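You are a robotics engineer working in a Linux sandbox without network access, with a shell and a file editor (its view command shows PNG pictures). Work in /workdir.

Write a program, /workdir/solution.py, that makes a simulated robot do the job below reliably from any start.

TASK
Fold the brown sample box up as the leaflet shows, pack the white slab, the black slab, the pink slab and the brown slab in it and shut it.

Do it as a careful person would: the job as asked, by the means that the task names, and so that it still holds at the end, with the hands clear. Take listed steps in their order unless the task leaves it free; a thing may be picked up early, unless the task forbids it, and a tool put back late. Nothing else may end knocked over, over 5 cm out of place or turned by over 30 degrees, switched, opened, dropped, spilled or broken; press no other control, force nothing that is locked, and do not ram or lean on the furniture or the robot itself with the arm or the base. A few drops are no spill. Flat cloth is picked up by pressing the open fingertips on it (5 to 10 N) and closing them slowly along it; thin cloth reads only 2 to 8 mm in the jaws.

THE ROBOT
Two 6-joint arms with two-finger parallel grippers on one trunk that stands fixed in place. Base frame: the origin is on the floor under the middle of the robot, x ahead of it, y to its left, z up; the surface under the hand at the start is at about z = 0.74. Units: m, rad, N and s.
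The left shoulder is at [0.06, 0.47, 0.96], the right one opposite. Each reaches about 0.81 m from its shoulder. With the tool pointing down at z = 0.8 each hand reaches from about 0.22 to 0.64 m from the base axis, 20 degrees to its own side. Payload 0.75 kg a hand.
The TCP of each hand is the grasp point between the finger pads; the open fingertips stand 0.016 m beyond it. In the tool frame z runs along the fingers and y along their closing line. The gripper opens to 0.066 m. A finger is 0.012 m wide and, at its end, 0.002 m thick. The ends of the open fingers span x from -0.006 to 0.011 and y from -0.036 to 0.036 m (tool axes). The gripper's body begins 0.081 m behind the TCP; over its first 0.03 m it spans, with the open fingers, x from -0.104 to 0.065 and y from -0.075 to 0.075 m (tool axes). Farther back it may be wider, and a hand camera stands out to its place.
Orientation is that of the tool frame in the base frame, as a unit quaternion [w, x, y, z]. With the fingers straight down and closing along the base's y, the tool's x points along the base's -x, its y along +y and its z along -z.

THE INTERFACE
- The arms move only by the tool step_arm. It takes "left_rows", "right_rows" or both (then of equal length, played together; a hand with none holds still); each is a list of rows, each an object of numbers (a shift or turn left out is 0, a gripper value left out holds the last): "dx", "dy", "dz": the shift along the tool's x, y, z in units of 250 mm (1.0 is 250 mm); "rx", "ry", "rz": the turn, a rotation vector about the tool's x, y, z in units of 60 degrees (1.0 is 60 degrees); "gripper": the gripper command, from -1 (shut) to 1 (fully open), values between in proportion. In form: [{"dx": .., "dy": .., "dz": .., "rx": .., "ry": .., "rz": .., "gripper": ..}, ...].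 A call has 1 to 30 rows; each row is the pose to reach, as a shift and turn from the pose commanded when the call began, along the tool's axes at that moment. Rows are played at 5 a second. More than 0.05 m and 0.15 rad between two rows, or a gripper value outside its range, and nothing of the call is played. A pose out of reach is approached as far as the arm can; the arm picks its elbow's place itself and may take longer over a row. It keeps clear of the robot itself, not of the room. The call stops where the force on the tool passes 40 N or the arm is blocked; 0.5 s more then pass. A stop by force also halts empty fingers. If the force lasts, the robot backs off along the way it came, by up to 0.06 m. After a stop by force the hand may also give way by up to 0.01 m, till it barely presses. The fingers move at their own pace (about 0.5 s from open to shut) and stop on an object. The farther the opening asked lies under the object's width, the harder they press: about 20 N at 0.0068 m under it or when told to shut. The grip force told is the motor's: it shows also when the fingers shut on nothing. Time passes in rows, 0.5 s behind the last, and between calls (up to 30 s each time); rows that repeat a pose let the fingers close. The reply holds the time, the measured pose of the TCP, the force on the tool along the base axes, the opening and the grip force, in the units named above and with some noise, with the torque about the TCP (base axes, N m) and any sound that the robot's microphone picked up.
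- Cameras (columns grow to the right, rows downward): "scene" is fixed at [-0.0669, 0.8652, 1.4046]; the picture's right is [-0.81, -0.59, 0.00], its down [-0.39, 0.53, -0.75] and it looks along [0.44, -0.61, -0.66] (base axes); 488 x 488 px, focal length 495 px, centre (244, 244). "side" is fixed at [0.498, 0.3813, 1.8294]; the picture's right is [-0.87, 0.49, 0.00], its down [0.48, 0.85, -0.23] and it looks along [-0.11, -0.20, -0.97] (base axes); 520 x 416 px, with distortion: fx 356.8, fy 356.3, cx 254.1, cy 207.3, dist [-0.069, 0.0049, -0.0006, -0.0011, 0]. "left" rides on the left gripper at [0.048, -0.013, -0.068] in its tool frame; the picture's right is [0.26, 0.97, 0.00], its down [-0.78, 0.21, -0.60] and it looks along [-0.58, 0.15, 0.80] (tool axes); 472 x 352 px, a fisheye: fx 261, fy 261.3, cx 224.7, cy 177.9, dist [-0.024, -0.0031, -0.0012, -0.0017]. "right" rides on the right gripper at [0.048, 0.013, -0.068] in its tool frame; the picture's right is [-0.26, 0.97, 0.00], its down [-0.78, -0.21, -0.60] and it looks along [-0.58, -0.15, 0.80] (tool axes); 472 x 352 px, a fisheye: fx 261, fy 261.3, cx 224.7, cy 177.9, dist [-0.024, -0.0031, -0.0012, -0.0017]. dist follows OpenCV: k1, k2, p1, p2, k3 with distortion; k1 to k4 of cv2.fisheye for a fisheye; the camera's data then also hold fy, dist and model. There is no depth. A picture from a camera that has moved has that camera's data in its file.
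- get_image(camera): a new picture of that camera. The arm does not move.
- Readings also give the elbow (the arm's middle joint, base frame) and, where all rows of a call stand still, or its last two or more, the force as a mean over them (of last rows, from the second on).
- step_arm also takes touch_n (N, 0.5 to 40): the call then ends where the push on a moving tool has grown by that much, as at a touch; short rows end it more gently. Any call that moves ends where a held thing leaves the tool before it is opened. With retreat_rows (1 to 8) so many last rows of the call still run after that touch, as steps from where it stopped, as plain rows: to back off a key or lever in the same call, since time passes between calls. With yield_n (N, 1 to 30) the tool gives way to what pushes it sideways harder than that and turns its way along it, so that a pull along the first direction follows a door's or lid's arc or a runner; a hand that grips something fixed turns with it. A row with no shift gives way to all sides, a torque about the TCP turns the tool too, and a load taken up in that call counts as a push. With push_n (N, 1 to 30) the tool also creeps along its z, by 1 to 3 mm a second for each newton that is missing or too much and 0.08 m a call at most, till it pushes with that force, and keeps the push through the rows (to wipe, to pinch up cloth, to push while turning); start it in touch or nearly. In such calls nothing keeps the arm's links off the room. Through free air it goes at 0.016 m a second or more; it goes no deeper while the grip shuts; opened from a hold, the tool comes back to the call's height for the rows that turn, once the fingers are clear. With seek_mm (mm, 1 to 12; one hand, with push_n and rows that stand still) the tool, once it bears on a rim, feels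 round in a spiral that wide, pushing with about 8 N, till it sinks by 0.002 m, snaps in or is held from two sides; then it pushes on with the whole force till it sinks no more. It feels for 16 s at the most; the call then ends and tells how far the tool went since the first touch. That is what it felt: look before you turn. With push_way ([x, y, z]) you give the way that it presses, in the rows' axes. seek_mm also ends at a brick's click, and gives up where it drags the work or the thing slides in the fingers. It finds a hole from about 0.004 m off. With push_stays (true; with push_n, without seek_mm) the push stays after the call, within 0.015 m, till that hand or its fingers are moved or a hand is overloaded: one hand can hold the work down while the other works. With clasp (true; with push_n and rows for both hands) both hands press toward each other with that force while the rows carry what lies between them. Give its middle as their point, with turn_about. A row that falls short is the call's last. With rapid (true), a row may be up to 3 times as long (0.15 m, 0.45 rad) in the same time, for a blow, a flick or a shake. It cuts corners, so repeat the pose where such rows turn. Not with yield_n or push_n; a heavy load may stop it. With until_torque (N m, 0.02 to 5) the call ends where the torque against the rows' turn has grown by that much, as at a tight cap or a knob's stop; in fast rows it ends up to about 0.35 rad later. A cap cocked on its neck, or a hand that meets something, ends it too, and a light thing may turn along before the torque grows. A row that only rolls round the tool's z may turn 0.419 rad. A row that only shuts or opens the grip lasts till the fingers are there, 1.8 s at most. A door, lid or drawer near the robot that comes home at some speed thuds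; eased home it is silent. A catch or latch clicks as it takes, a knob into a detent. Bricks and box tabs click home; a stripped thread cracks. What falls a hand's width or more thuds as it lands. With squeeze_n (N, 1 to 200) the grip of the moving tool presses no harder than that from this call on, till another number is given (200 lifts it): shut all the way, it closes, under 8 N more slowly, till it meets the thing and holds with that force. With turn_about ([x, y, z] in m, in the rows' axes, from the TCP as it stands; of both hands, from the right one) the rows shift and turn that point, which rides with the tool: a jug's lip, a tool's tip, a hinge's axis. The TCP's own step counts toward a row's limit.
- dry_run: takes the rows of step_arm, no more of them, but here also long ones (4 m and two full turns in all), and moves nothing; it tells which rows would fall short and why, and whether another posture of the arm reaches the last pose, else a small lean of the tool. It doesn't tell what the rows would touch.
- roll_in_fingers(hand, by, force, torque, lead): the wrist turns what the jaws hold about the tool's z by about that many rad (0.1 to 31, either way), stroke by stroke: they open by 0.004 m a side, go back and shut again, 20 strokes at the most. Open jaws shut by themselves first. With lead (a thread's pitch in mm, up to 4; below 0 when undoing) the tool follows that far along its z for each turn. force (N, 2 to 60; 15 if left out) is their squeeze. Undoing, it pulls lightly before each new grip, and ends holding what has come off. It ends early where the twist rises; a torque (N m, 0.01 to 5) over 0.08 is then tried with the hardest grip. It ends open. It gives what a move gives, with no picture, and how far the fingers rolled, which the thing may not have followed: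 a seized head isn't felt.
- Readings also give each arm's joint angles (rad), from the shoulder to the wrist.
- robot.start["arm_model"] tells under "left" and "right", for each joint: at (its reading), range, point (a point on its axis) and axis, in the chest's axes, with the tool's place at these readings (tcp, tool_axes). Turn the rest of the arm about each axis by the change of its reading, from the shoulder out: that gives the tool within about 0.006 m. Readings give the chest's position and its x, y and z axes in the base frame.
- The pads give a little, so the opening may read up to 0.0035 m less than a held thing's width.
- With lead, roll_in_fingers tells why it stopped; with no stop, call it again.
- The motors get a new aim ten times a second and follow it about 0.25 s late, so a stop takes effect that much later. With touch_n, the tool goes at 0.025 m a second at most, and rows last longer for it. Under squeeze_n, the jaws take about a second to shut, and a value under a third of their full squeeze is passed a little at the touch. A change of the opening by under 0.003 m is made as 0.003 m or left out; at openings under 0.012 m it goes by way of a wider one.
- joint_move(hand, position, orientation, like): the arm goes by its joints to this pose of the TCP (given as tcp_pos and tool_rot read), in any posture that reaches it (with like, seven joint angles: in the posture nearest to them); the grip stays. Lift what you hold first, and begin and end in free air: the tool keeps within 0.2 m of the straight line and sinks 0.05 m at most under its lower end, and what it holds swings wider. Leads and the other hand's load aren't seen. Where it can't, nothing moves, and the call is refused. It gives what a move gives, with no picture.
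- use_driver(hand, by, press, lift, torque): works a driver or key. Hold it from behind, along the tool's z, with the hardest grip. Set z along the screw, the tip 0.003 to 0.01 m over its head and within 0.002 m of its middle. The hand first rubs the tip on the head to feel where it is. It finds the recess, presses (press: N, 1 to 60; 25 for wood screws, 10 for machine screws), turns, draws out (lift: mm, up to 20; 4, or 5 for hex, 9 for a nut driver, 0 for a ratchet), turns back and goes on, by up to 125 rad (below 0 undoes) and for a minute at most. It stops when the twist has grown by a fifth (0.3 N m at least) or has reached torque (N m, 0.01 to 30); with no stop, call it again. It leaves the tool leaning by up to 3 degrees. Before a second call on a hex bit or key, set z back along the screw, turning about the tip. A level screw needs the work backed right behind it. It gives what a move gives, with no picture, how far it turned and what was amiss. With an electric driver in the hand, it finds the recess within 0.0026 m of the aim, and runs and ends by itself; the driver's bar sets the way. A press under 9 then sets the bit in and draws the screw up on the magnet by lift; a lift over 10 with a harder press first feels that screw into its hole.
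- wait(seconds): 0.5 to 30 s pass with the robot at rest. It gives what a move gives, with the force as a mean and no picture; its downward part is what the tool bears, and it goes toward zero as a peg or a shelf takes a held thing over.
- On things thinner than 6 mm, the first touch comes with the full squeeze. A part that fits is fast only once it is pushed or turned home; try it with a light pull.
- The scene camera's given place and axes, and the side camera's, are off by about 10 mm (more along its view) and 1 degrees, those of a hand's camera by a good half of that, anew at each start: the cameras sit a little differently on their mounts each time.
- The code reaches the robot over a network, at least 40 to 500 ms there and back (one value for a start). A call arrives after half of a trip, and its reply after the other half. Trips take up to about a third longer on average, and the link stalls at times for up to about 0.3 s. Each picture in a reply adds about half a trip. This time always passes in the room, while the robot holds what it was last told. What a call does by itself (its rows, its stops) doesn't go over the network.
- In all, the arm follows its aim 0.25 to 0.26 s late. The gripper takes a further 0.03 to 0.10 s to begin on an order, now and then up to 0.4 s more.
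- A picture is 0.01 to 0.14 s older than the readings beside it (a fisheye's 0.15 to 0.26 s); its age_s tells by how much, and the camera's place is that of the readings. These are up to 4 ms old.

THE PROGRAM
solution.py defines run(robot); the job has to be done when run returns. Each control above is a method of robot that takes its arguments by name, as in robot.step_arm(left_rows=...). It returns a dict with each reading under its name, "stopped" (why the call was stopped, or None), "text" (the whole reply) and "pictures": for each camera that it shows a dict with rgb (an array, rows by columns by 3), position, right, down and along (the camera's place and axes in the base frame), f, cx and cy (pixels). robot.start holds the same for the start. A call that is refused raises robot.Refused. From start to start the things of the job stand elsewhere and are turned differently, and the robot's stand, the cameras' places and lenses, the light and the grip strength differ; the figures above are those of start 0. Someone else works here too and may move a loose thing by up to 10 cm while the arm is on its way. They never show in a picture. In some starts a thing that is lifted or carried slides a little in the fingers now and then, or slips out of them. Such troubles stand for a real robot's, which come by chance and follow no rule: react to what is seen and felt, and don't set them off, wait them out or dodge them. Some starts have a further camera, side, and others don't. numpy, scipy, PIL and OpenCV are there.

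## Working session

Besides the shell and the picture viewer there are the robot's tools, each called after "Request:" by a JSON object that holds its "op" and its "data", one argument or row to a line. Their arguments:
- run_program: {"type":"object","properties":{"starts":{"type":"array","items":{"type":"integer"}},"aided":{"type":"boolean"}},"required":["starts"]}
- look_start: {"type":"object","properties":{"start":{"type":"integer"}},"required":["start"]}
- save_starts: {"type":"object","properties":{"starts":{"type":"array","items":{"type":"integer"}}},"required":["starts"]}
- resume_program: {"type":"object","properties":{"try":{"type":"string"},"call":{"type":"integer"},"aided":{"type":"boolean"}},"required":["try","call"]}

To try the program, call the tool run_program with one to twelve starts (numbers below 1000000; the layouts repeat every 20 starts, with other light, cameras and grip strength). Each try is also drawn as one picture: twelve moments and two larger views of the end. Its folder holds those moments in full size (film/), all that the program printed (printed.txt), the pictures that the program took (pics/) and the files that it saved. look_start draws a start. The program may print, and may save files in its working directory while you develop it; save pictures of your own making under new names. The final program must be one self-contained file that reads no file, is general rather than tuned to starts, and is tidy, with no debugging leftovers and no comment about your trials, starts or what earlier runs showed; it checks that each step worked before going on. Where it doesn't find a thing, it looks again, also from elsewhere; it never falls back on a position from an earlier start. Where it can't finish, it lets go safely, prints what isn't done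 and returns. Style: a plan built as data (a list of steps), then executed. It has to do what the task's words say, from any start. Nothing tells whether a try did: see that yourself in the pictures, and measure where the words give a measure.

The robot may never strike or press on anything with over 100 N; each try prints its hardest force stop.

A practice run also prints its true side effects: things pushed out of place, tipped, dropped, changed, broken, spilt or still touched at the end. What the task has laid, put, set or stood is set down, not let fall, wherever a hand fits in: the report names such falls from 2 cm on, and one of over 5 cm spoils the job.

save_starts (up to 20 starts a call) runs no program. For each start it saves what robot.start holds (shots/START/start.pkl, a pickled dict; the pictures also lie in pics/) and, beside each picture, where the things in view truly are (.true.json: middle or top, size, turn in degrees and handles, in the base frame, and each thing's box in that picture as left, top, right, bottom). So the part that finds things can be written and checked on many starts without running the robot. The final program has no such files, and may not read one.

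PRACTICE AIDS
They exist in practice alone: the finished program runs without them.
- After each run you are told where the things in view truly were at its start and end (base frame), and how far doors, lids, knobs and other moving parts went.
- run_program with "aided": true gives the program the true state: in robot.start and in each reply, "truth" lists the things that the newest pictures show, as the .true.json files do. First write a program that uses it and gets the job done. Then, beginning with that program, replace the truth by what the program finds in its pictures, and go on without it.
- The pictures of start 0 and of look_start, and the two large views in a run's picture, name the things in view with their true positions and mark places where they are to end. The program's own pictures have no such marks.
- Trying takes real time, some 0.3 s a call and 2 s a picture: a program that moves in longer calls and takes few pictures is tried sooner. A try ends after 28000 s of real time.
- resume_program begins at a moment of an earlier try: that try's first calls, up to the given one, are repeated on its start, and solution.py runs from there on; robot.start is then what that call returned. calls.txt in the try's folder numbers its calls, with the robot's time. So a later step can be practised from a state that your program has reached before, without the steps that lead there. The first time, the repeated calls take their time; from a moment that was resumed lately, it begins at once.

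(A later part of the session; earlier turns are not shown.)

```bash
cd /workdir/src; cat a_kin.py b_motion.py
```

```text
"""Folds the sample box as its leaflet shows, packs the four slabs and shuts the lid.

The left hand does the folding; the right hand brings each slab within its reach. The job is a list of steps (PLAN).
Each step is a script of moves, worked out from a model of the box that is fitted to the hand camera's pictures, and
each is checked in new pictures before the next begins. Lengths are in m; the angles of creases are in degrees.
"""
import math
import re
from collections import Counter, namedtuple
from functools import partial
from itertools import product
from types import SimpleNamespace

import cv2
import numpy as np
from scipy.ndimage import gaussian_filter1d, minimum_filter1d
from scipy.optimize import least_squares
from scipy.spatial.transform import Rotation

EX, EY, EZ = np.eye(3)
NONE = np.zeros(3)
HANDS = ("left", "right")
TABLE = 0.740


class Failed(Exception):
    """A try at a step went wrong."""


class NoRoom(Failed):
    """The arm cannot do a thing where the thing stands."""


class Lost(Exception):
    """A thing cannot be found."""


# ---------------------------------------------------------------- geometry

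def rot(v):
    return Rotation.from_rotvec(v).as_matrix()


def rotvec(R):
    return Rotation.from_matrix(R).as_rotvec()


def turn(axis, degrees):
    return rot(np.asarray(axis, float) * math.radians(degrees))


def Rx(a):
    c, s = math.cos(a), math.sin(a)
    return np.array([[1, 0, 0], [0, c, -s], [0, s, c]])


def Ry(a):
    c, s = math.cos(a), math.sin(a)
    return np.array([[c, 0, s], [0, 1, 0], [-s, 0, c]])


def Rz(a):
    c, s = math.cos(a), math.sin(a)
    return np.array([[c, -s, 0], [s, c, 0], [0, 0, 1]])


def unit(v):
    return np.asarray(v, float) / np.linalg.norm(v)


def flat(xy, z=0.0):
    return np.array([xy[0], xy[1], z])


def wrapped(angle, period=2 * math.pi):
    return (angle + period / 2) % period - period / 2


# ---------------------------------------------------------------- the arms' kinematics

SHOULDER = {"left": np.array([0.06, 0.47, 0.96]), "right": np.array([0.06, -0.47, 0.96])}
SIGNS = {"left": np.array([-1, 1, 1, -1, 1, -1]), "right": np.array([1, 1, 1, 1, 1, 1])}
UPPER, FORE, HAND, CRANK = 0.3059, 0.300, 0.1997, 0.1959
LIMITS = np.array([[-3.05, 3.05], [-1.81, 1.22], [0.04, 3.10], [-3.05, 3.05], [-1.83, 2.19], [-3.05, 3.05]])


def chain(hand, q):
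    """TCP place, tool axes, and the joints' points and axes; q: six angles in the right arm's signs."""
    R1 = Rz(q[0])
    shoulder = SHOULDER[hand]
    elbow = shoulder + R1 @ Ry(q[1] + CRANK)[:, 2] * UPPER
    R3 = R1 @ Ry(q[1] + q[2])
    wrist = elbow + R3[:, 2] * FORE
    R4 = R3 @ Rz(q[3])
    R6 = R4 @ Ry(q[4]) @ Rz(q[5])
    points = np.array([shoulder, shoulder, elbow, wrist, wrist, wrist])
    axes = np.array([EZ, R1[:, 1], R1[:, 1], R3[:, 2], R4[:, 1], R6[:, 2]])
    return wrist + R6[:, 2] * HAND, R6, points, axes


def fk(hand, q):
    return chain(hand, q)[:2]


def jacobian(hand, q):
    p, _, points, axes = chain(hand, q)
    return np.vstack([np.cross(axes, p - points).T, axes.T])


def ik(hand, p, R):
    """The two elbow-up postures that give a pose, whatever the joints' ranges; none if it is too far away."""
    w = p - R[:, 2] * HAND - SHOULDER[hand]
    d = np.linalg.norm(w)
    if not 0.1 < d < UPPER + FORE - 0.002:
        return []
    q0 = math.atan2(w[1], w[0])
    lean = math.atan2(math.hypot(w[0], w[1]), w[2])
    q1 = lean - math.acos((UPPER ** 2 + d * d - FORE ** 2) / (2 * UPPER * d)) - CRANK
    q2 = math.pi - math.acos((UPPER ** 2 + FORE ** 2 - d * d) / (2 * UPPER * FORE)) + CRANK
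    M = (Rz(q0) @ Ry(q1 + q2)).T @ R
    q4 = math.atan2(math.hypot(M[0, 2], M[1, 2]), M[2, 2])
    q3, q5 = math.atan2(M[1, 2], M[0, 2]), math.atan2(M[2, 1], -M[2, 0])
    return [np.array([q0, q1, q2, q3, q4, q5]),
            np.array([q0, q1, q2, wrapped(q3 + math.pi), -q4, wrapped(q5 + math.pi)])]


def leeway(q):
    """How far the postures keep from the ends of the joints' ranges."""
    return np.minimum(q - LIMITS[:, 0], LIMITS[:, 1] - q).min()


def joints_of(reply, hand):
    return np.delete(np.array(reply[hand + "_joint angles"], float), 2) * SIGNS[hand]


def pose_of(reply, hand):
    w, x, y, z = reply[hand + "_tool_rot"]
    return np.array(reply[hand + "_tcp_pos"], float), Rotation.from_quat([x, y, z, w]).as_matrix()


# ---------------------------------------------------------------- moving

TIP, TIP_X, OPEN = 0.016, 0.0027, 0.066
# How far each joint rests from its command (rad): at no load, and more for each m of the links' levers.
SAG = np.array([[0, -0.0017, -0.002, -0.0004, -0.0005, -0.001], [0, -0.0214, -0.0073, -0.08, -0.025, 0]])
FRICTION = np.array([[0.0025, 0.0085, 0.0059, 0.0015, 0.004, 0.0033], [0, 0.0112, 0.002, 0, 0, 0]])
LINK_WEIGHTS = np.array([[0, 1, 0, 0, 0, 0], [0, 1, 1, 0, 0, 0], [0, 1.3, 1.3, 1.3, 1.3, 0]])
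STIFFNESS = np.array([80.0, 180.0, 330.0, 20.0, 50.0, 20.0])
ROW_KEYS = ("dx", "dy", "dz", "rx", "ry", "rz")
FINGERS = np.array([(TIP_X, y, TIP) for y in (-0.003, 0.003)] + list(product((-0.02, 0.025), (-0.021, 0.021), [-0.04])))
GRIPPER = np.array([(0.06, 0, -0.06)] + list(product((-0.104, 0.065), (-0.075, 0.075), (-0.081, -0.111))))
NEAREST_X, PLATFORM_TOP, FARTHEST_X = 0.188, 0.868, 0.575

# A pose of the tool, with the jaws' gap and the force that the fingertips are to press down with.
Pose = namedtuple("Pose", "p R gap press", defaults=(0.0,))
# Poses to pass through: the longest step and turn per row, the squeeze, whether the jaws are to wait for the arm,
# the range that the gap has to lie in afterwards, and whether the last pose is to be met exactly.
Move = namedtuple("Move", "path step turn squeeze in_step holds exact",
                  defaults=(0.025, 0.11, 200, False, None, False))
Row = namedtuple("Row", "q gap press side command")


def between(a, b, step, angle):
    """Poses from a to b, without a."""
    w = rotvec(b.R @ a.R.T)
    n = max(1, math.ceil(max(np.linalg.norm(b.p - a.p) / step, np.linalg.norm(w) / angle,
                             abs(b.press - a.press) / 5) - 1e-6))
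    return [Pose(a.p + (b.p - a.p) * s, rot(w * s) @ a.R, a.gap + (b.gap - a.gap) * s,
                 a.press + (b.press - a.press) * s) for s in np.arange(1, n + 1) / n]


def hull(pose):
    """Points round the gripper, the two fingertips first."""
    return np.vstack([FINGERS + np.sign(FINGERS) * EY * pose.gap / 2, GRIPPER]) @ pose.R.T + pose.p


def on_platform(pose):
    """How far the gripper would reach into the robot's own platform."""
    x, _, z = hull(pose).T
    return max(0, np.max(np.minimum(NEAREST_X - x, PLATFORM_TOP - z)))


def cramped(pose):
    """How far the gripper would reach into the table, or into where the leaflet may stand."""
    x, y, z = hull(pose).T
    return max(0, TABLE + 0.003 - z[2:].min(), np.max(np.minimum(x - FARTHEST_X - 0.35 * (z - TABLE), y + 0.03)))


def levers(hand, q):
    """The weighted levers of upper arm, forearm and hand about each joint."""
    p, _, points, axes = chain(hand, q)
    middles = (points[1:4] + np.vstack([points[2:4], p])) / 2
    return np.sum(np.cross(axes, points - middles[:, None])[..., 2] * LINK_WEIGHTS, 0)


class Arm:
    """One arm's aim, and the command that makes its soft joints come to rest on that aim."""

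    def __init__(self, hand, reply, world):
        self.hand, self.world = hand, world
        self.read(reply)
        self.bias, self.nudge = np.zeros((2, 6)), np.zeros(6)
        self.last = self.row(Row(self.q, self.gap, 0.0, np.zeros(6), None), self.q, self.gap, 0.0)

    def read(self, reply):
        self.q = joints_of(reply, self.hand)
        self.gap = reply[self.hand + "_finger_gap"]

    def pose_at(self, q, gap, press=0.0):
        """Where the tool truly is when the joints read q."""
        error = self.world.x[self.hand]
        p, R = fk(self.hand, q + error[:6])
        return Pose(p + error[6:9], R, gap, press)

    @property
    def aim(self):
        return self.pose_at(*self.last[:3])

    def postures(self, pose):
        error = self.world.x[self.hand]
        return [q - error[:6] for q in ik(self.hand, pose.p - error[6:9], pose.R)]

    def solve(self, pose, near):
        q = min(self.postures(pose), key=lambda q: np.sum(wrapped(q - near) ** 2), default=None)
        if q is None:
            raise Failed("the %s hand cannot reach %s" % (self.hand, pose.p.round(3)))
        return near + wrapped(q - near)

    def bend(self, pose, q):
        """The joints that come nearest to the pose with the forearm's roll as it is in q."""
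        q, free, weight = q.copy(), [0, 1, 2, 4, 5], np.array([100.0] * 3 + [1.0] * 3)
        for _ in range(5):
            here = self.pose_at(q, pose.gap)
            miss = np.r_[pose.p - here.p, rotvec(pose.R @ here.R.T)] * weight
            q[free] += np.linalg.lstsq(jacobian(self.hand, q)[:, free] * weight[:, None], miss, rcond=None)[0]
        return q

    def follow(self, poses, start):
        """The joints along the poses; where the wrist comes straight, it passes through instead of whirling."""
        qs = [start]
        for pose in poses:
            qs.append(self.solve(pose, qs[-1]))
        bends = np.array(qs)[:, 4]
        if np.abs(bends).min() > 0.13 and bends[0] * bends[-1] > 0:
            return qs[1:]
        end = min(self.postures(poses[-1]), key=lambda q: abs(wrapped(q[3] - start[3])))
        roll = wrapped(end[3] - start[3]) * np.clip(abs(end[4]) / 0.1 - 1, 0, 1)
        share = np.cumsum([np.linalg.norm(a[:3] - b[:3]) + 1e-6 for a, b in zip(qs, qs[1:])])
        qs = [start]
        for pose, s in zip(poses, share / share[-1]):
            qs.append(self.bend(pose, np.r_[qs[-1][:3], start[3] + roll * s, qs[-1][4:]]))
        return qs[1:]

    def track(self, move, pose, q):
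        """The poses and joints of a move's rows, spaced more closely if a joint would have to hurry."""
        def spaced(factor):
            poses = [p for a, b in zip([pose] + move.path, move.path)
                     for p in between(a, b, move.step / factor, move.turn / factor)]
            return poses, self.follow(poses, q)

        poses, qs = spaced(1)
        hurry = np.abs(np.diff([q] + qs, axis=0)).max() / 0.25
        return (poses, qs) if hurry < 1 else spaced(min(4, 2 * hurry))

    def awkwardness(self, moves, start):
        """How badly the moves suit the arm when it begins them in this posture."""
        poses, qs = [moves[0].path[0]], [start]
        try:
            for move in moves:
                more_poses, more_qs = self.track(move, poses[-1], qs[-1])
                poses, qs = poses + more_poses, qs + more_qs
        except Failed:
            return math.inf
        qs = np.array(qs)
        if leeway(qs) < 0.03:
            return math.inf
        astray = max(np.linalg.norm(self.pose_at(q, 0).R - pose.R) for q, pose in zip(qs, poses))
        barred = max(on_platform(Pose(*fk(self.hand, q), pose.gap)) for q, pose in zip(qs, poses))
        return (2000 * barred + 100 * max(map(cramped, poses)) + 10 * astray + 5 * max(0, 0.3 - leeway(qs))
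                + 2 * max(0, 0.35 - np.abs(qs[:, 4]).min()) + 5 * max(0, 0.5 - qs[:, 2].min())
                + 0.2 * np.abs(qs[:, 3]).max() + 0.1 * np.abs(qs[:, 5]).max())

    def easiest(self, scripts, easy=0.0):
        """The awkwardness, index and first posture of the first easy list of moves, or else of the easiest."""
        best = (math.inf, None, None)
        for index, moves in enumerate(scripts):
            for q in self.postures(moves[0].path[0]):
                best = min(best, (self.awkwardness(moves, q), index, q), key=lambda option: option[0])
            if best[0] < easy:
                break
        return best

    def row(self, last, q, gap, press):
        side = np.clip(last.side + (q - last.q) / 0.002, -1, 1)
        load = jacobian(self.hand, q).T @ np.r_[-EZ, np.cross(fk(self.hand, q)[1][:, 2] * TIP, -EZ)] * press
        lever = levers(self.hand, q)
        sag, friction = self.bias + [SAG[0] + SAG[1] * lever, FRICTION[0] + FRICTION[1] * np.abs(lever)]
        return Row(q, gap, press, side, fk(self.hand, q + self.nudge + sag + friction * side + load / STIFFNESS))

    def rows(self, move):
        rows = [self.last]
        for pose, q in zip(*self.track(move, self.aim, self.last.q)):
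            old = rows[-1]
            for count in range(max(1, math.ceil(np.abs(q - old.q).max() / 0.25)), 100):
                new = [old]
                for s in np.arange(1, count + 1) / count:
                    new.append(self.row(new[-1], *(a + (b - a) * s for a, b in zip(old, (q, pose.gap, pose.press)))))
                if all(np.linalg.norm(a.command[0] - b.command[0]) < 0.04
                       and np.linalg.norm(rotvec(a.command[1] @ b.command[1].T)) < 0.14 for a, b in zip(new, new[1:])):
                    break
            rows += new[1:]
        if move.in_step:
            return [row._replace(gap=before.gap) for before, row in zip(rows, rows[1:] + rows[-1:])]
        return rows[1:]

    def trim(self, gain=0.25):
        """In free air: learns what is left between aim and reading, for the way that each joint has just gone."""
        left = np.clip(self.last.q - self.q, -0.02, 0.02) * (np.abs(self.last.side) > 0.9)
        self.bias = self.bias + gain / 2 * np.array([left, left * self.last.side])


class Body:
    """Moves the arms."""

    def __init__(self, robot, world):
        self.robot, self.reply, self.clicks = robot, robot.start, 0
        self.arms = {hand: Arm(hand, robot.start, world) for hand in HANDS}

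    def call(self, control, **arguments):
        try:
            self.reply = getattr(self.robot, control)(**arguments)
        except self.robot.Refused as refusal:
            raise Failed(str(refusal))
        for arm in self.arms.values():
            arm.read(self.reply)
        self.clicks += " ".join(re.findall(r"heard:.*", self.reply["text"])).count("click")
        return self.reply

    def play(self, hand, move):
        """Makes the move; it has failed if the arm is stopped or the jaws do not hold what they should."""
        arm = self.arms[hand]
        rows, restarts = arm.rows(move), 0
        while rows:
            p0, R0 = arm.last.command
            part = [dict(zip(ROW_KEYS, np.r_[R0.T @ (p - p0) / 0.25, rotvec(R0.T @ R) / math.radians(60)].tolist()),
                         gripper=float(np.clip(2 * gap / OPEN - 1, -1, 1))) for _, gap, _, _, (p, R) in rows[:30]]
            reply = self.call("step_arm", squeeze_n=move.squeeze, **{hand + "_rows": part})
            short = re.search(r"out of reach.*", reply["text"])
            trouble = reply["stopped"] or (short and short.group(0))
            found = re.search(r"row (\d+)", reply["stopped"] or "")
            done = min(int(found.group(1)), len(part)) if found else len(part)
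            arm.last, rows = rows[done - 1], rows[done - bool(trouble):]
            if trouble:
                arm.last = arm.last._replace(q=arm.q, press=0.0, command=pose_of(reply, hand))
                restarts += 1
                if "left the tool" not in trouble or restarts > 4 or move.holds and arm.gap < move.holds[0]:
                    raise Failed(trouble)
        if move.holds and not move.holds[0] < arm.gap < move.holds[1]:
            raise Failed("the %s hand's jaws stand at %.1f mm" % (hand, arm.gap * 1000))
        if move.exact:
            self.home_in(hand)

    def home_in(self, hand):
        """In free air: corrects the command till the readings show the fingertips at their aim."""
        arm = self.arms[hand]
        aim = arm.aim
        for _ in range(3):
            if np.linalg.norm(hull(arm.pose_at(arm.q, aim.gap))[:2] - hull(aim)[:2], axis=1).max() < 0.0012:
                break
            left = arm.last.q - arm.q
            arm.nudge = np.clip(arm.nudge + left * (left * arm.last.side > 0), -0.012, 0.012)
            arm.last = arm.last._replace(q=arm.q)
            self.play(hand, Move([aim]))

    def travel(self, hand, q):
        """Goes through free air to a posture, straight in the joints."""
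        arm = self.arms[hand]
        arm.nudge = np.zeros(6)
        row = arm.row(arm.last, q, arm.last.gap, 0.0)
        reply = self.call("joint_move", hand=hand, position=row.command[0].tolist(),
                          orientation=np.roll(Rotation.from_matrix(row.command[1]).as_quat(), 1).tolist(),
                          like=np.insert(q * SIGNS[hand], 2, 0).tolist())
        arm.last = row
        if reply["stopped"] or np.abs(wrapped(arm.q - q)).max() > 0.3:
            arm.last = row._replace(q=arm.q, command=pose_of(reply, hand) if reply["stopped"] else row.command)
            raise Failed(reply["stopped"] or "the %s arm took another posture" % hand)
```

```bash
cd /workdir/src; cat c_box.py d_vision.py
```

```text
# ---------------------------------------------------------------- the blank

CARD = 0.003


def both(half):
    return half + [(-x, y) for x, y in half[::-1]]


def build_panels():
    """name: (parent, a point of its crease, the way out from the crease, outline), all in the flat blank."""
    panels = {
        "base": (None, (0, 0), (0, 1), both([(.0915, -.0965), (.0915, .0965)])),
        "front": ("base", (0, -.0965), (0, -1), both([(.0915, -.1476), (.0915, -.0965)])),
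        "rim": ("front", (0, -.1476), (0, -1), both([(.088, -.1544), (.088, -.1476)])),
        "inner": ("rim", (0, -.1544), (0, -1), both([(.085, -.2035), (.0865, -.1544)])),
        "back": ("base", (0, .0965), (0, 1), both([(.088, .0965), (.088, .147)])),
        "lid": ("back", (0, .147), (0, 1), both([(.0868, .147), (.0868, .3295)])),
        "flap": ("lid", (0, .3295), (0, 1), both([(.082, .3295), (.070, .373)])),
    }
    for mark, s in (("+", 1), ("-", -1)):
        def mine(outline, t=1):
            return [(s * x, t * y) for x, y in outline][::s * t]
        panels["side" + mark] = ("base", (s * .0915, 0), (s, 0),
                                 mine([(.0915, -.0933), (.1418, -.0933), (.1418, .0933), (.0915, .0933)]))
        for name, t in (("front ear", -1), ("back ear", 1)):
            panels[name + mark] = ("side" + mark, (s * .117, t * .0933), (0, t),
                                   mine([(.095, .0933), (.140, .0933), (.140, .135), (.130, .152), (.095, .152)], t))
        panels["wing" + mark] = ("lid", (s * .0868, .24), (s, 0),
                                 mine([(.0868, .153), (.106, .162), (.120, .178), (.130, .200), (.130, .3075),
                                       (.0868, .3245)]))
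    return panels


PANELS = build_panels()
NAMES = list(PANELS)
CREASES = NAMES[1:]
# The creases that the tabs of the inner wall lock.
LOCKED = {"front": 90, "rim": 76, "inner": 103, "side+": 89, "side-": 89, "front ear+": 90, "front ear-": 90}


def fold(place, angles):
    """For each panel (R, t) that takes a point of the flat blank's middle plane to where it is now."""
    frames = {"base": (Rz(place[2]), np.array([place[0], place[1], TABLE + CARD / 2]))}
    for name in CREASES:
        parent, point, out, _ = PANELS[name]
        turn = Rx(angles[name] * out[1]) if out[1] else Ry(-angles[name] * out[0])
        R, t = frames[parent]
        frames[name] = (R @ turn, t + R @ (flat(point) - turn @ flat(point)))
    return frames


class Shape:
    """The box at a place (x, y, turn) with its creases at given angles. Its own Y points to the lid."""

    def __init__(self, place, angles):
        self.place, self.angles = np.array(place, float), dict(angles)
        self.frames = fold(place, {name: math.radians(angle) for name, angle in angles.items()})

    def changed(self, angles=(), place=None):
        return Shape(self.place if place is None else place, {**self.angles, **dict(angles)})

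    def may_give(self, name):
        """Whether a crease can shift by itself: it is not locked, and its panel does not lie flat on the table."""
        if name in LOCKED and self.angles["front"] > 80 or name == "base":
            return False
        return self.angles[name] > 5 or self.may_give(PANELS[name][0])

    def way(self, X, Y, Z=0.0):
        return Rz(self.place[2]) @ np.array([X, Y, Z], float)

    def point(self, X, Y, Z=0.0):
        return flat(self.place, TABLE) + self.way(X, Y, Z)

    def own(self, point):
        """A point's X and Y."""
        return (flat(point) - flat(self.place)) @ Rz(self.place[2])[:, :2]

    def on(self, name, spot):
        R, t = self.frames[name]
        return R @ flat(spot) + t

    def crease(self, name):
        """A point of the crease, and the axis that folds it further."""
        parent, point, out, _ = PANELS[name]
        return self.on(parent, point), self.frames[parent][0] @ np.cross(flat(out), EZ)


def edge_marks(spacing=0.007):
    """Points along all cuts and creases: place, direction, panel, and whether it is on a crease."""
    def on_crease(name, a, b):
        _, point, out, _ = PANELS[name]
        return all(abs(np.dot(np.subtract(c, point), out)) < 1e-4 for c in (a, b))

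    marks = []
    for index, (name, (parent, _, _, outline)) in enumerate(PANELS.items()):
        for a, b in zip(outline, outline[1:] + outline[:1]):
            if any(PANELS[child][0] == name and on_crease(child, a, b) for child in CREASES):
                continue
            count = int(math.dist(a, b) / spacing)
            for i in range(count):
                marks.append((flat(a) + (flat(b) - flat(a)) * (i + 0.5) / count, unit(flat(b) - flat(a)), index,
                              parent is not None and on_crease(name, a, b)))
    return [np.array(column) for column in zip(*marks)]


MARK, MARK_ALONG, MARK_PANEL, MARK_CREASE = edge_marks()


def carry(frames, points, directions=False):
    R, t = (np.array(part)[MARK_PANEL] for part in zip(*(frames[name] for name in NAMES)))
    return np.einsum("nij,nj->ni", R, points) + (0 if directions else t)


def first_hit(frames, eye, points):
    """How far along the way from the eye to each point (1 at the point) a panel comes first."""
    nearest = np.full(len(points), np.inf)
    for name, (R, t) in frames.items():
        start, way = (eye - t) @ R, (points - eye) @ R
        share = -start[2] / np.where(np.abs(way[:, 2]) < 1e-9, 1e-9, way[:, 2])
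        spot = start[:2] + way[:, :2] * share[:, None]
        corners = np.array(PANELS[name][3])
        side, off = np.roll(corners, -1, 0) - corners, spot[:, None] - corners
        inside = np.all(side[:, 0] * off[..., 1] - side[:, 1] * off[..., 0] >= 0, axis=1) & (share > 0)
        nearest = np.where(inside, np.minimum(nearest, share), nearest)
    return nearest


# ---------------------------------------------------------------- the slabs
# A slab's place is (x, y, turn of its short side, height of its foot).

SLAB_SIZE, BOARD = np.array([0.050, 0.070, 0.020]), 0.749
# A slab's tints against the table's; the weights of the first two that set it apart from what it lies on;
# and its bed in the box.
Slab = namedtuple("Slab", "look apart bed")
SLABS = {"white": Slab((-0.11, -0.22, 0.25, 0.03), (4.8, -7.2), (0.036, 0.043)),
         "black": Slab((-0.11, -0.25, -1.0, 0.005), (4.0, -6.0), (-0.036, 0.043)),
         "pink": Slab((0.08, -0.18, -0.03, 0.03), (3.2, -4.4), (0.036, -0.037)),
         "brown": Slab((0.2, 0.02, -0.48, 0.005), (5.0, -3.0), (-0.036, -0.037))}
LOOK_SPREAD = (0.07, 0.11, 0.35, 0.015)


def slab_marks():
    """Points along the twelve edges, and the normals of the two faces that meet at each."""
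    marks = []
    for axis, s, t in product(range(3), (-1, 1), (-1, 1)):
        along, a, b = np.roll(np.eye(3), -axis, 0)
        count = round(SLAB_SIZE[axis] / 0.006)
        for share in (np.arange(count) + 1) / (count + 1) - 0.5:
            marks.append(((along * share + (s * a + t * b + EZ) / 2) * SLAB_SIZE, (s * a, t * b)))
    return [np.array(column) for column in zip(*marks)]


SLAB_MARK, SLAB_FACES = slab_marks()


def on_slab(place, points):
    return points @ Rz(place[2]).T + flat(place, place[3])


# ---------------------------------------------------------------- pictures

def sample(image, uv):
    flat_uv = uv.reshape(len(uv), -1, 2).astype(np.float32)
    return cv2.remap(image, flat_uv[..., 0], flat_uv[..., 1], cv2.INTER_LINEAR).reshape(uv.shape[:-1])


def tints(rgb):
    """Red over green, green over blue and brightness, as logarithms."""
    return np.log(rgb + 4) @ np.float32([[1, 0, 1 / 3], [-1, 1, 1 / 3], [0, -1, 1 / 3]])


def normals(along, outward):
    n = np.stack([along[:, 1], -along[:, 0]], 1) / (np.linalg.norm(along, axis=1)[:, None] + 1e-9)
    return n * np.where(np.sum(n * outward, 1) < 0, -1, 1)[:, None]


class View:
    """A picture with its lens, the joint readings of its arm, and the features that tell card from wood."""

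    def __init__(self, name, picture, joints=None, gap=OPEN):
        self.name, self.lens, self.joints, self.gap = name, picture, joints, gap
        u, _, vt = np.linalg.svd(np.array([picture["right"], picture["down"], picture["along"]], float).T)
        self.told = (np.array(picture["position"], float), u @ vt)
        self.wobble = np.zeros(6)
        self.rgb = cv2.GaussianBlur(picture["rgb"].astype(np.float32), (0, 0), 0.7)
        self.log = np.log(self.rgb + 4)
        self.red = self.log @ np.float32([1, -1.3, 0.3])
        self.light = self.log.mean(2)
        warmth = cv2.GaussianBlur(self.log[..., 0] - self.log[..., 2], (0, 0), 1)
        self.warm = (warmth > 0.45 * np.percentile(warmth, 75)).astype(np.float32)
        self.wood = np.median(tints(self.rgb[(self.warm > 0) & (self.light > np.percentile(self.light, 55))]), 0)

    def free(self, mount):
        """1 where the picture is not hidden by the fingers."""
        free = np.ones(self.light.shape, np.float32)
        for s in (-1, 1) if mount else ():
            points = np.array([(TIP_X + a * (0.006 + 0.33 * d), s * (self.gap / 2 + b * (0.003 + 0.35 * d)), TIP - d)
                               for d in np.arange(-0.001, 0.075, 0.005) for a in (-1, 1) for b in (-0.1, 1)])
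            cv2.fillConvexPoly(free, cv2.convexHull(self.project(mount, points).astype(np.int32)), 0)
        return cv2.erode(free, np.ones((5, 5)))

    def pixels(self, q):
        """Where points given in the camera's own axes show."""
        lens, (x, y, z) = self.lens, np.moveaxis(q, -1, 0)
        if lens.get("model") == "fisheye":
            r = np.hypot(x, y) + 1e-12
            angle = np.arctan2(r, z)
            gain = angle * np.polyval(np.r_[1, lens["dist"][:4]][::-1], np.minimum(angle, 1.3) ** 2) / r
            u, v = x * gain, y * gain
        else:
            u, v = x / np.maximum(z, 0.01), y / np.maximum(z, 0.01)
            if lens.get("dist") is not None:
                k1, k2, p1, p2, k3 = lens["dist"]
                r2 = np.minimum(u * u + v * v, 2)
                gain = 1 + r2 * (k1 + r2 * (k2 + r2 * k3))
                u, v = (u * gain + 2 * p1 * u * v + p2 * (r2 + 2 * u * u),
                        v * gain + p1 * (r2 + 2 * v * v) + 2 * p2 * u * v)
        return np.stack([lens["f"] * u + lens["cx"], lens.get("fy", lens["f"]) * v + lens["cy"]], -1)

    def project(self, camera, points):
        return self.pixels((points - camera[0]) @ camera[1])


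def finger_outline():
    """Points, directions and outward ways of the open fingers' outline, in the tool's axes."""
    rows = []
    for s in (-1, 1):
        rows += [([x, s * .033, TIP], [1, 0, 0], [0, -s, 0]) for x in (.0003, .0027, .0052)]
        for d in np.arange(.003, .036, .003):
            rows.append(([-.0021 - .31 * d, s * (.033 + .07 * d), TIP - d], [-.31, s * .07, -1], [-1, -s, 0]))
            rows.append(([.0076 + .235 * d, s * (.0356 + .325 * d), TIP - d], [.235, s * .325, -1], [1, 0, 0]))
    return [np.array(column, float) for column in zip(*rows)]


def find_mount(view):
    """The hand camera's place and axes on the tool, from the open fingers in its picture, and how well they fit."""
    (points, along, outward), (p, R) = finger_outline(), fk(view.name, view.joints)
    place, axes = told = (R.T @ (view.told[0] - p), R.T @ view.told[1])
    image = view.rgb[..., 0].copy()
    uv = view.project(told, points)
    n = normals(view.project(told, points + along * .001) - uv, view.project(told, points + outward * .001) - uv)
    steps = np.arange(-.0165, .0166, .0015)
    shifts = np.array(np.meshgrid(steps, steps, steps * 1.3)).reshape(3, -1).T
    uv = view.project(told, points[None] - shifts[:, None])
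    place = place + shifts[np.clip(sample(image, uv + 3 * n) - sample(image, uv - 3 * n), -20, 40).sum(1).argmax()]
    for reach in (5, 3, 2):
        uv, d = view.project((place, axes), points), np.arange(-reach - 4, reach + 4.1, .25)
        rise = gaussian_filter1d(sample(image, uv[:, None] + d[:, None] * n[:, None]), 3, axis=1, order=1)[:, 16:-16]
        found, weight = uv + d[16:-16][rise.argmax(1)][:, None] * n, np.clip(rise.max(1) / 2 - .3, 0, 1)
        fit = least_squares(lambda t: np.sum((view.project((t, axes), points) - found) * n, 1) * weight, place,
                            loss="soft_l1", f_scale=0.5, x_scale=0.01)
        place = fit.x
    return place, axes, float(np.mean(weight * (np.abs(fit.fun) < 1)))


OUTLINE, FLUTES, CREASE, STEP = range(4)
# An arm's errors: its joints' zeros, its shoulder's place, and its camera's turn about the fingertips.
ARM_SPREAD = np.array([.035, .015, .015, .045, .035, .04, .008, .008, .005, .01, .01])
LENS_SPREAD = np.array([.015] * 3 + [.015] * 3)
# How far the pictures bear a model out: the weight of the evidence, and the share of its edges that are found.
Fit = namedtuple("Fit", "score share")
WOBBLE = {True: np.array([.0006] * 3 + [.0025] * 3), False: np.array([.0005] * 3 + [.0005] * 3)}


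class World:
    """What is known: the errors of arms and fixed cameras, the box's place, and the angle of each crease."""

    def __init__(self):
        self.x = {"box": np.zeros(3), "left": np.zeros(11), "right": np.zeros(11), "scene": np.zeros(6),
                  "side": np.zeros(6), **{name: np.zeros(1) for name in CREASES}}
        self.mount = {}

    def learn_mount(self, views):
        places, axes, _ = zip(*sorted(map(find_mount, views), key=lambda mount: -mount[2])[:3])
        self.mount[views[0].name] = (np.median(places, 0), axes[0])

    @property
    def box(self):
        return Shape(self.x["box"], {name: math.degrees(self.x[name][0]) for name in CREASES})

    @box.setter
    def box(self, shape):
        self.x.update({name: np.radians([angle]) for name, angle in shape.angles.items()}, box=shape.place.copy())

    def frames(self, x=None):
        x = x or self.x
        return fold(x["box"], {name: float(x[name][0]) for name in CREASES})

    def camera(self, view, x=None, wobble=None):
        error = (x or self.x)[view.name]
        if view.name in HANDS:
            p, R = fk(view.name, view.joints + error[:6])
            (place, axes), turned = self.mount[view.name], R @ Rx(error[9]) @ Ry(error[10])
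            t, R = p + error[6:9] + turned @ place, turned @ axes
        else:
            t, R = view.told[0] + error[:3], rot(error[3:]) @ view.told[1]
        wobble = view.wobble if wobble is None else wobble
        return t + wobble[:3], rot(wobble[3:]) @ R

    def edges(self, view, x=None):
        """The model's edges as the view should show them: points in the blank, pixels, and their kind."""
        frames, camera = self.frames(x), self.camera(view, x)
        middle, along = carry(frames, MARK), carry(frames, MARK_ALONG, True)
        face = carry(frames, np.tile(EZ, (len(MARK), 1)), True)
        out, sight = np.cross(along, face), middle - camera[0]
        far = np.linalg.norm(sight, axis=1)
        across = np.cross(along, sight)
        across *= (np.sign(np.sum(across * out, 1)) / np.linalg.norm(across, axis=1))[:, None]
        lift = np.where(MARK_CREASE, -np.sign(np.sum(face * sight, 1)), np.sign(np.sum(face * across, 1)))
        run = view.project(camera, middle + along * .003) - view.project(camera, middle - along * .003)
        fluted = (~MARK_CREASE & (np.abs(MARK_ALONG[:, 1]) > 0.8) & (out[:, 2] > 0.5)
                  & (np.sum(out * sight, 1) < -0.5 * far) & (np.linalg.norm(run, axis=1) > 4.5))
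        lift = lift * ~fluted
        points = middle + face * (lift * CARD / 2)[:, None]
        seen = first_hit(frames, camera[0], middle) * far > far - 0.005
        beyond, before = (first_hit(frames, camera[0], points + s * across * 0.005) for s in (1, -1))
        free = np.isinf(beyond) != np.isinf(before)
        across = np.where((free & np.isinf(before))[:, None], -across, across)
        bent = np.array([0] + [abs((x or self.x)[name][0]) for name in CREASES])[MARK_PANEL] > 0.35
        kind = np.select([fluted, free, MARK_CREASE & ~bent], [FLUTES, OUTLINE, CREASE], STEP)
        slit = (kind == STEP) & ~MARK_CREASE & (np.abs(np.minimum(beyond, 9) - np.minimum(before, 8)) * far < 0.012)
        uv = view.project(camera, points)
        n = normals(run, view.project(camera, points + across * .002) - uv)
        inside = np.all((uv > 3) & (uv < np.array(view.red.shape[::-1]) - 4), axis=1)
        local = MARK + EZ * (lift * CARD / 2)[:, None]
        return SimpleNamespace(use=seen & ~slit & inside, points=points, across=across, uv=uv, run=run, n=n, kind=kind,
                               points_at=lambda x: carry(self.frames(x), local))

    def slab_edges(self, view, name):
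        """The slab's outline as the view should show it."""
        camera, place = self.camera(view), self.x[name]
        points = on_slab(place, SLAB_MARK)
        facing = np.einsum("nij,nj->ni", SLAB_FACES @ Rz(place[2]).T, camera[0] - points) > 0
        uv = view.project(camera, points)
        run = view.project(camera, on_slab(place, SLAB_MARK + 0.005 * np.cross(*SLAB_FACES.swapaxes(0, 1)))) - uv
        return SimpleNamespace(use=facing[:, 0] != facing[:, 1], uv=uv, run=run, n=normals(run, uv - uv.mean(0)),
                               kind=np.full(len(uv), OUTLINE), points_at=lambda x: on_slab(x[name], SLAB_MARK))

    def match(self, view, thing, reach):
        """Looks across each of the thing's edges, up to `reach` pixels, for the place that looks most like it."""
        edges = self.edges(view) if thing == "box" else self.slab_edges(view, thing)
        d = np.arange(-reach - 4, reach + 4.1, 0.5)
        line = edges.uv[:, None] + d[:, None] * edges.n[:, None]
        run = edges.run * np.maximum(1, 4 / (np.linalg.norm(edges.run, axis=1) + 1e-6))[:, None]

        def profile(image):
            return sum(sample(image, line + a * run[:, None]) for a in (-.6, -.3, 0, .3, .6)) / 5

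        visible = view.free(self.mount.get(view.name))
        if thing == "box":
            light, kind, visible = profile(view.light), edges.kind[:, None], visible * view.warm
            outline = -gaussian_filter1d(profile(view.red), 3, axis=1, order=1) / 0.0035
            crease = gaussian_filter1d(light, 3, axis=1, order=2) / 0.003
            step = np.abs(gaussian_filter1d(light, 2.5, axis=1, order=1)) / 0.015
            ripple = np.std([sample(view.light, line + a * run[:, None]) for a in np.linspace(-.9, .9, 7)], 0)
            flutes = -gaussian_filter1d(ripple, 3, axis=1, order=2) / 0.0012
            answer = np.choose(kind, [outline, flutes, crease, step])
        else:
            stone = np.clip(profile((tints(view.rgb) - view.wood)[..., :2] @ np.float32(SLABS[thing].apart)), 0, 1)
            answer = -gaussian_filter1d(stone, 3, axis=1, order=1) / 0.04
        clear = (minimum_filter1d(profile(visible), 15, axis=1) > 0.95) & edges.use[:, None]
        d, answer = d[8:-8], (answer * clear)[:, 8:-8]
        best = np.argmax(np.minimum(answer, 1.5 + 0.1 * answer) * np.exp(-0.5 * (d / reach) ** 2), 1)
        edges.weight = np.clip(answer[np.arange(len(best)), best] - 0.3, 0, 1) * ((edges.kind < CREASE) | (reach <= 6))
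        edges.found, edges.clear = edges.uv + d[best][:, None] * edges.n, clear[:, clear.shape[1] // 2]
        edges.view, edges.hangs_on = view, [view.name, thing] + CREASES * (thing == "box")
        return edges

    def misses(self, edges, x=None, wobble=None):
        uv = edges.view.project(self.camera(edges.view, x, wobble), edges.points_at(x or self.x))
        return np.sum((uv - edges.found) * edges.n, 1)

    def fit(self, views, priors, reaches=(12, 8, 5, 3, 2)):
        """Fits the named unknowns (name: (mean, spread)) to the edges in the views."""
        things = [name for name in priors if name in SLABS] or ["box"]
        slots = [(name, i) for name in priors for i in range(len(self.x[name]))]
        mean = np.concatenate([np.broadcast_to(m, len(self.x[name])) for name, (m, _) in priors.items()])
        firm = np.concatenate([np.broadcast_to(s, len(self.x[name])) for name, (_, s) in priors.items()]
                              + [WOBBLE[view.name in HANDS] for view in views]) ** -2.0
        for reach in reaches:
            matches = [self.match(view, thing, reach) for view in views for thing in things]
            for _ in range(2):
                H, g = np.diag(firm), firm * np.concatenate(
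                    [np.concatenate([self.x[name] for name in priors]) - mean] + [view.wobble for view in views])
                for edges in matches:
                    miss = self.misses(edges)
                    J = np.zeros((len(miss), len(firm)))
                    for j, (name, i) in enumerate(slots):
                        if name in edges.hangs_on:
                            x = dict(self.x, **{name: self.x[name] + 1e-5 * np.eye(len(self.x[name]))[i]})
                            J[:, j] = (self.misses(edges, x) - miss) / 1e-5
                    for i in range(6):
                        J[:, len(slots) + 6 * views.index(edges.view) + i] = (self.misses(
                            edges, wobble=edges.view.wobble + 1e-5 * np.eye(6)[i]) - miss) / 1e-5
                    weight = edges.weight / (1 + (miss / max(1, reach / 3)) ** 2) / max(1, reach / 4)
                    H, g = H + J.T @ (J * weight[:, None]), g + J.T @ (weight * miss)
                move = -np.linalg.solve(H, g)
                for j, (name, i) in enumerate(slots):
                    self.x[name] = self.x[name] + move[j] * np.eye(len(self.x[name]))[i]
                for k, view in enumerate(views):
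                    view.wobble = view.wobble + move[len(slots) + 6 * k:][:6]
        return self.tally(matches)

    def tally(self, matches, within=1.5):
        found = np.concatenate([(edges.weight > 0.2) & (np.abs(self.misses(edges)) < within) for edges in matches])
        plain = np.concatenate([edges.clear & (edges.kind != CREASE) for edges in matches])
        good, seen = found.sum(), (found | plain).sum()
        return Fit(good - 1.3 * (seen - good), good / max(30, seen))

    def settle(self, views, guesses, loose):
        """Finds the box's shape, starting from the guesses, of which the first is the likeliest. The loose creases
        may be far from any of them."""
        def refined(shape, reaches):
            self.box = shape
            for view in views:
                view.wobble = np.zeros(6)
            priors = {name: (self.x[name].copy(), 0.15 if name in loose else 0.04)
                      for name in CREASES if name in loose or shape.may_give(name)}
            return self.fit(views, dict(priors, box=(shape.place, (0.01, 0.01, 0.05))), reaches), self.box

        def evidence(shape):
            self.box = shape
            return self.tally([self.match(view, "box", 3) for view in views], 2.5).score

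        def best(first, *others):
            other = max(others, key=lambda result: result[0], default=first)
            return other if other[0].score > first[0].score + 4 * len(views) else first

        shape = swung = refined(best(*(refined(guess, (16, 10, 6, 3, 2)) for guess in guesses))[1], (3, 2))[1]
        for name in loose:
            swung = max((swung.changed({name: angle}) for angle in np.arange(0, 106, 3.0)), key=evidence)
        fit, self.box = best(refined(shape, (3, 2)), refined(swung, (6, 3, 2)))
        return fit

    def spot_slab(self, view, name, middle, span, foot=BOARD):
        """How well the best place within `span` of a point fits the slab's colour and size, and that place."""
        cell, camera = 0.002, self.camera(view)
        steps = np.arange(-span - 0.05, span + 0.05, cell)
        grid = np.dstack(np.meshgrid(middle[0] + steps, middle[1] + steps, [foot + SLAB_SIZE[2]])).astype(float)
        uv = view.project(camera, grid).astype(np.float32)
        top = cv2.remap(cv2.GaussianBlur(view.rgb, (0, 0), 1), uv[..., 0], uv[..., 1], cv2.INTER_LINEAR)
        free = sample(view.free(self.mount.get(view.name)), uv) * ((grid - camera[0]) @ camera[1][:, 2] > 0)
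        tint, light = tints(cv2.GaussianBlur(top, (0, 0), 2)) - view.wood, tints(top)[..., 2]
        grain = np.abs(light - cv2.GaussianBlur(light, (0, 0), 1.5))
        speckle = cv2.medianBlur(np.uint8(grain.clip(0, 1) * 255), 7) / 255
        look = np.dstack([tint, np.minimum(speckle, 0.03)])
        alike = np.exp(-0.5 * np.sum(((look - SLABS[name].look) / LOOK_SPREAD) ** 2, 2)) * free
        stone = np.clip(tint[..., :2] @ SLABS[name].apart, 0, 1) * free
        spots, best = np.dstack(np.meshgrid(*[np.arange(-30, 31) * cell] * 2)), (-1, None)
        for yaw in np.radians(np.arange(0, 180, 7.5)):
            beyond = np.max(np.abs(spots @ Rz(yaw)[:2, :2]) - SLAB_SIZE[:2] / 2, 2)
            inside, ring = beyond < -0.002, (beyond > 0.004) & (beyond < 0.016)
            score = (cv2.filter2D(alike, -1, inside / inside.sum())
                     - cv2.filter2D(np.maximum(alike, stone), -1, ring / ring.sum()))[25:-25, 25:-25]
            row, column = np.unravel_index(score.argmax(), score.shape)
            if score[row, column] > best[0]:
                best = (score[row, column], np.r_[grid[row + 25, column + 25, :2], yaw, foot])
        return best

    def sweep(self, views, places, width=0.008):
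        """How well the box's outline, as it is folded now, fits each of the places (x, y, turn)."""
        total, here = np.zeros(len(places)), self.x["box"]
        for view in views:
            edges, camera = self.edges(view), self.camera(view)
            pick = np.flatnonzero((edges.kind == OUTLINE) & (edges.use | (view.name not in HANDS)))[::2]
            if not len(pick):
                continue
            blur = width * view.lens["f"] / np.linalg.norm(camera[0] - [here[0], here[1], TABLE]) / 2
            warm = cv2.GaussianBlur(view.warm, (0, 0), blur)
            red = cv2.GaussianBlur(view.red * view.warm, (0, 0), blur) / (warm + 1e-3)
            pairs = np.concatenate([edges.points[pick] + s * width * edges.across[pick] for s in (-1, 1)])
            pairs = pairs - flat(here)
            for turn in np.unique(places[:, 2]):
                rows = np.flatnonzero(places[:, 2] == turn)
                uv = view.project(camera, (pairs @ Rz(turn - here[2]).T)[None] + (places[rows] * [1, 1, 0])[:, None])
                (a, b), (wa, wb) = np.split(sample(red, uv), 2, 1), np.split(sample(warm, uv) > 0.7, 2, 1)
                total[rows] += np.sum(np.clip((a - b) / 0.03, -1, 1) * wa * wb - 0.1 * ~wa, 1)
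        return total

    def search(self, views, middle, span, turn_span, step=0.008, turn_step=0.05):
        shifts = np.arange(-span, span + 1e-6, step)
        places = middle + np.array(np.meshgrid(shifts, shifts, np.arange(-turn_span, turn_span + 1e-6, turn_step))
                                   ).reshape(3, -1).T
        self.x["box"] = np.array(middle, float)
        scores = self.sweep(views, places, step)
        self.x["box"] = places[scores.argmax()]
        return scores.max()
```

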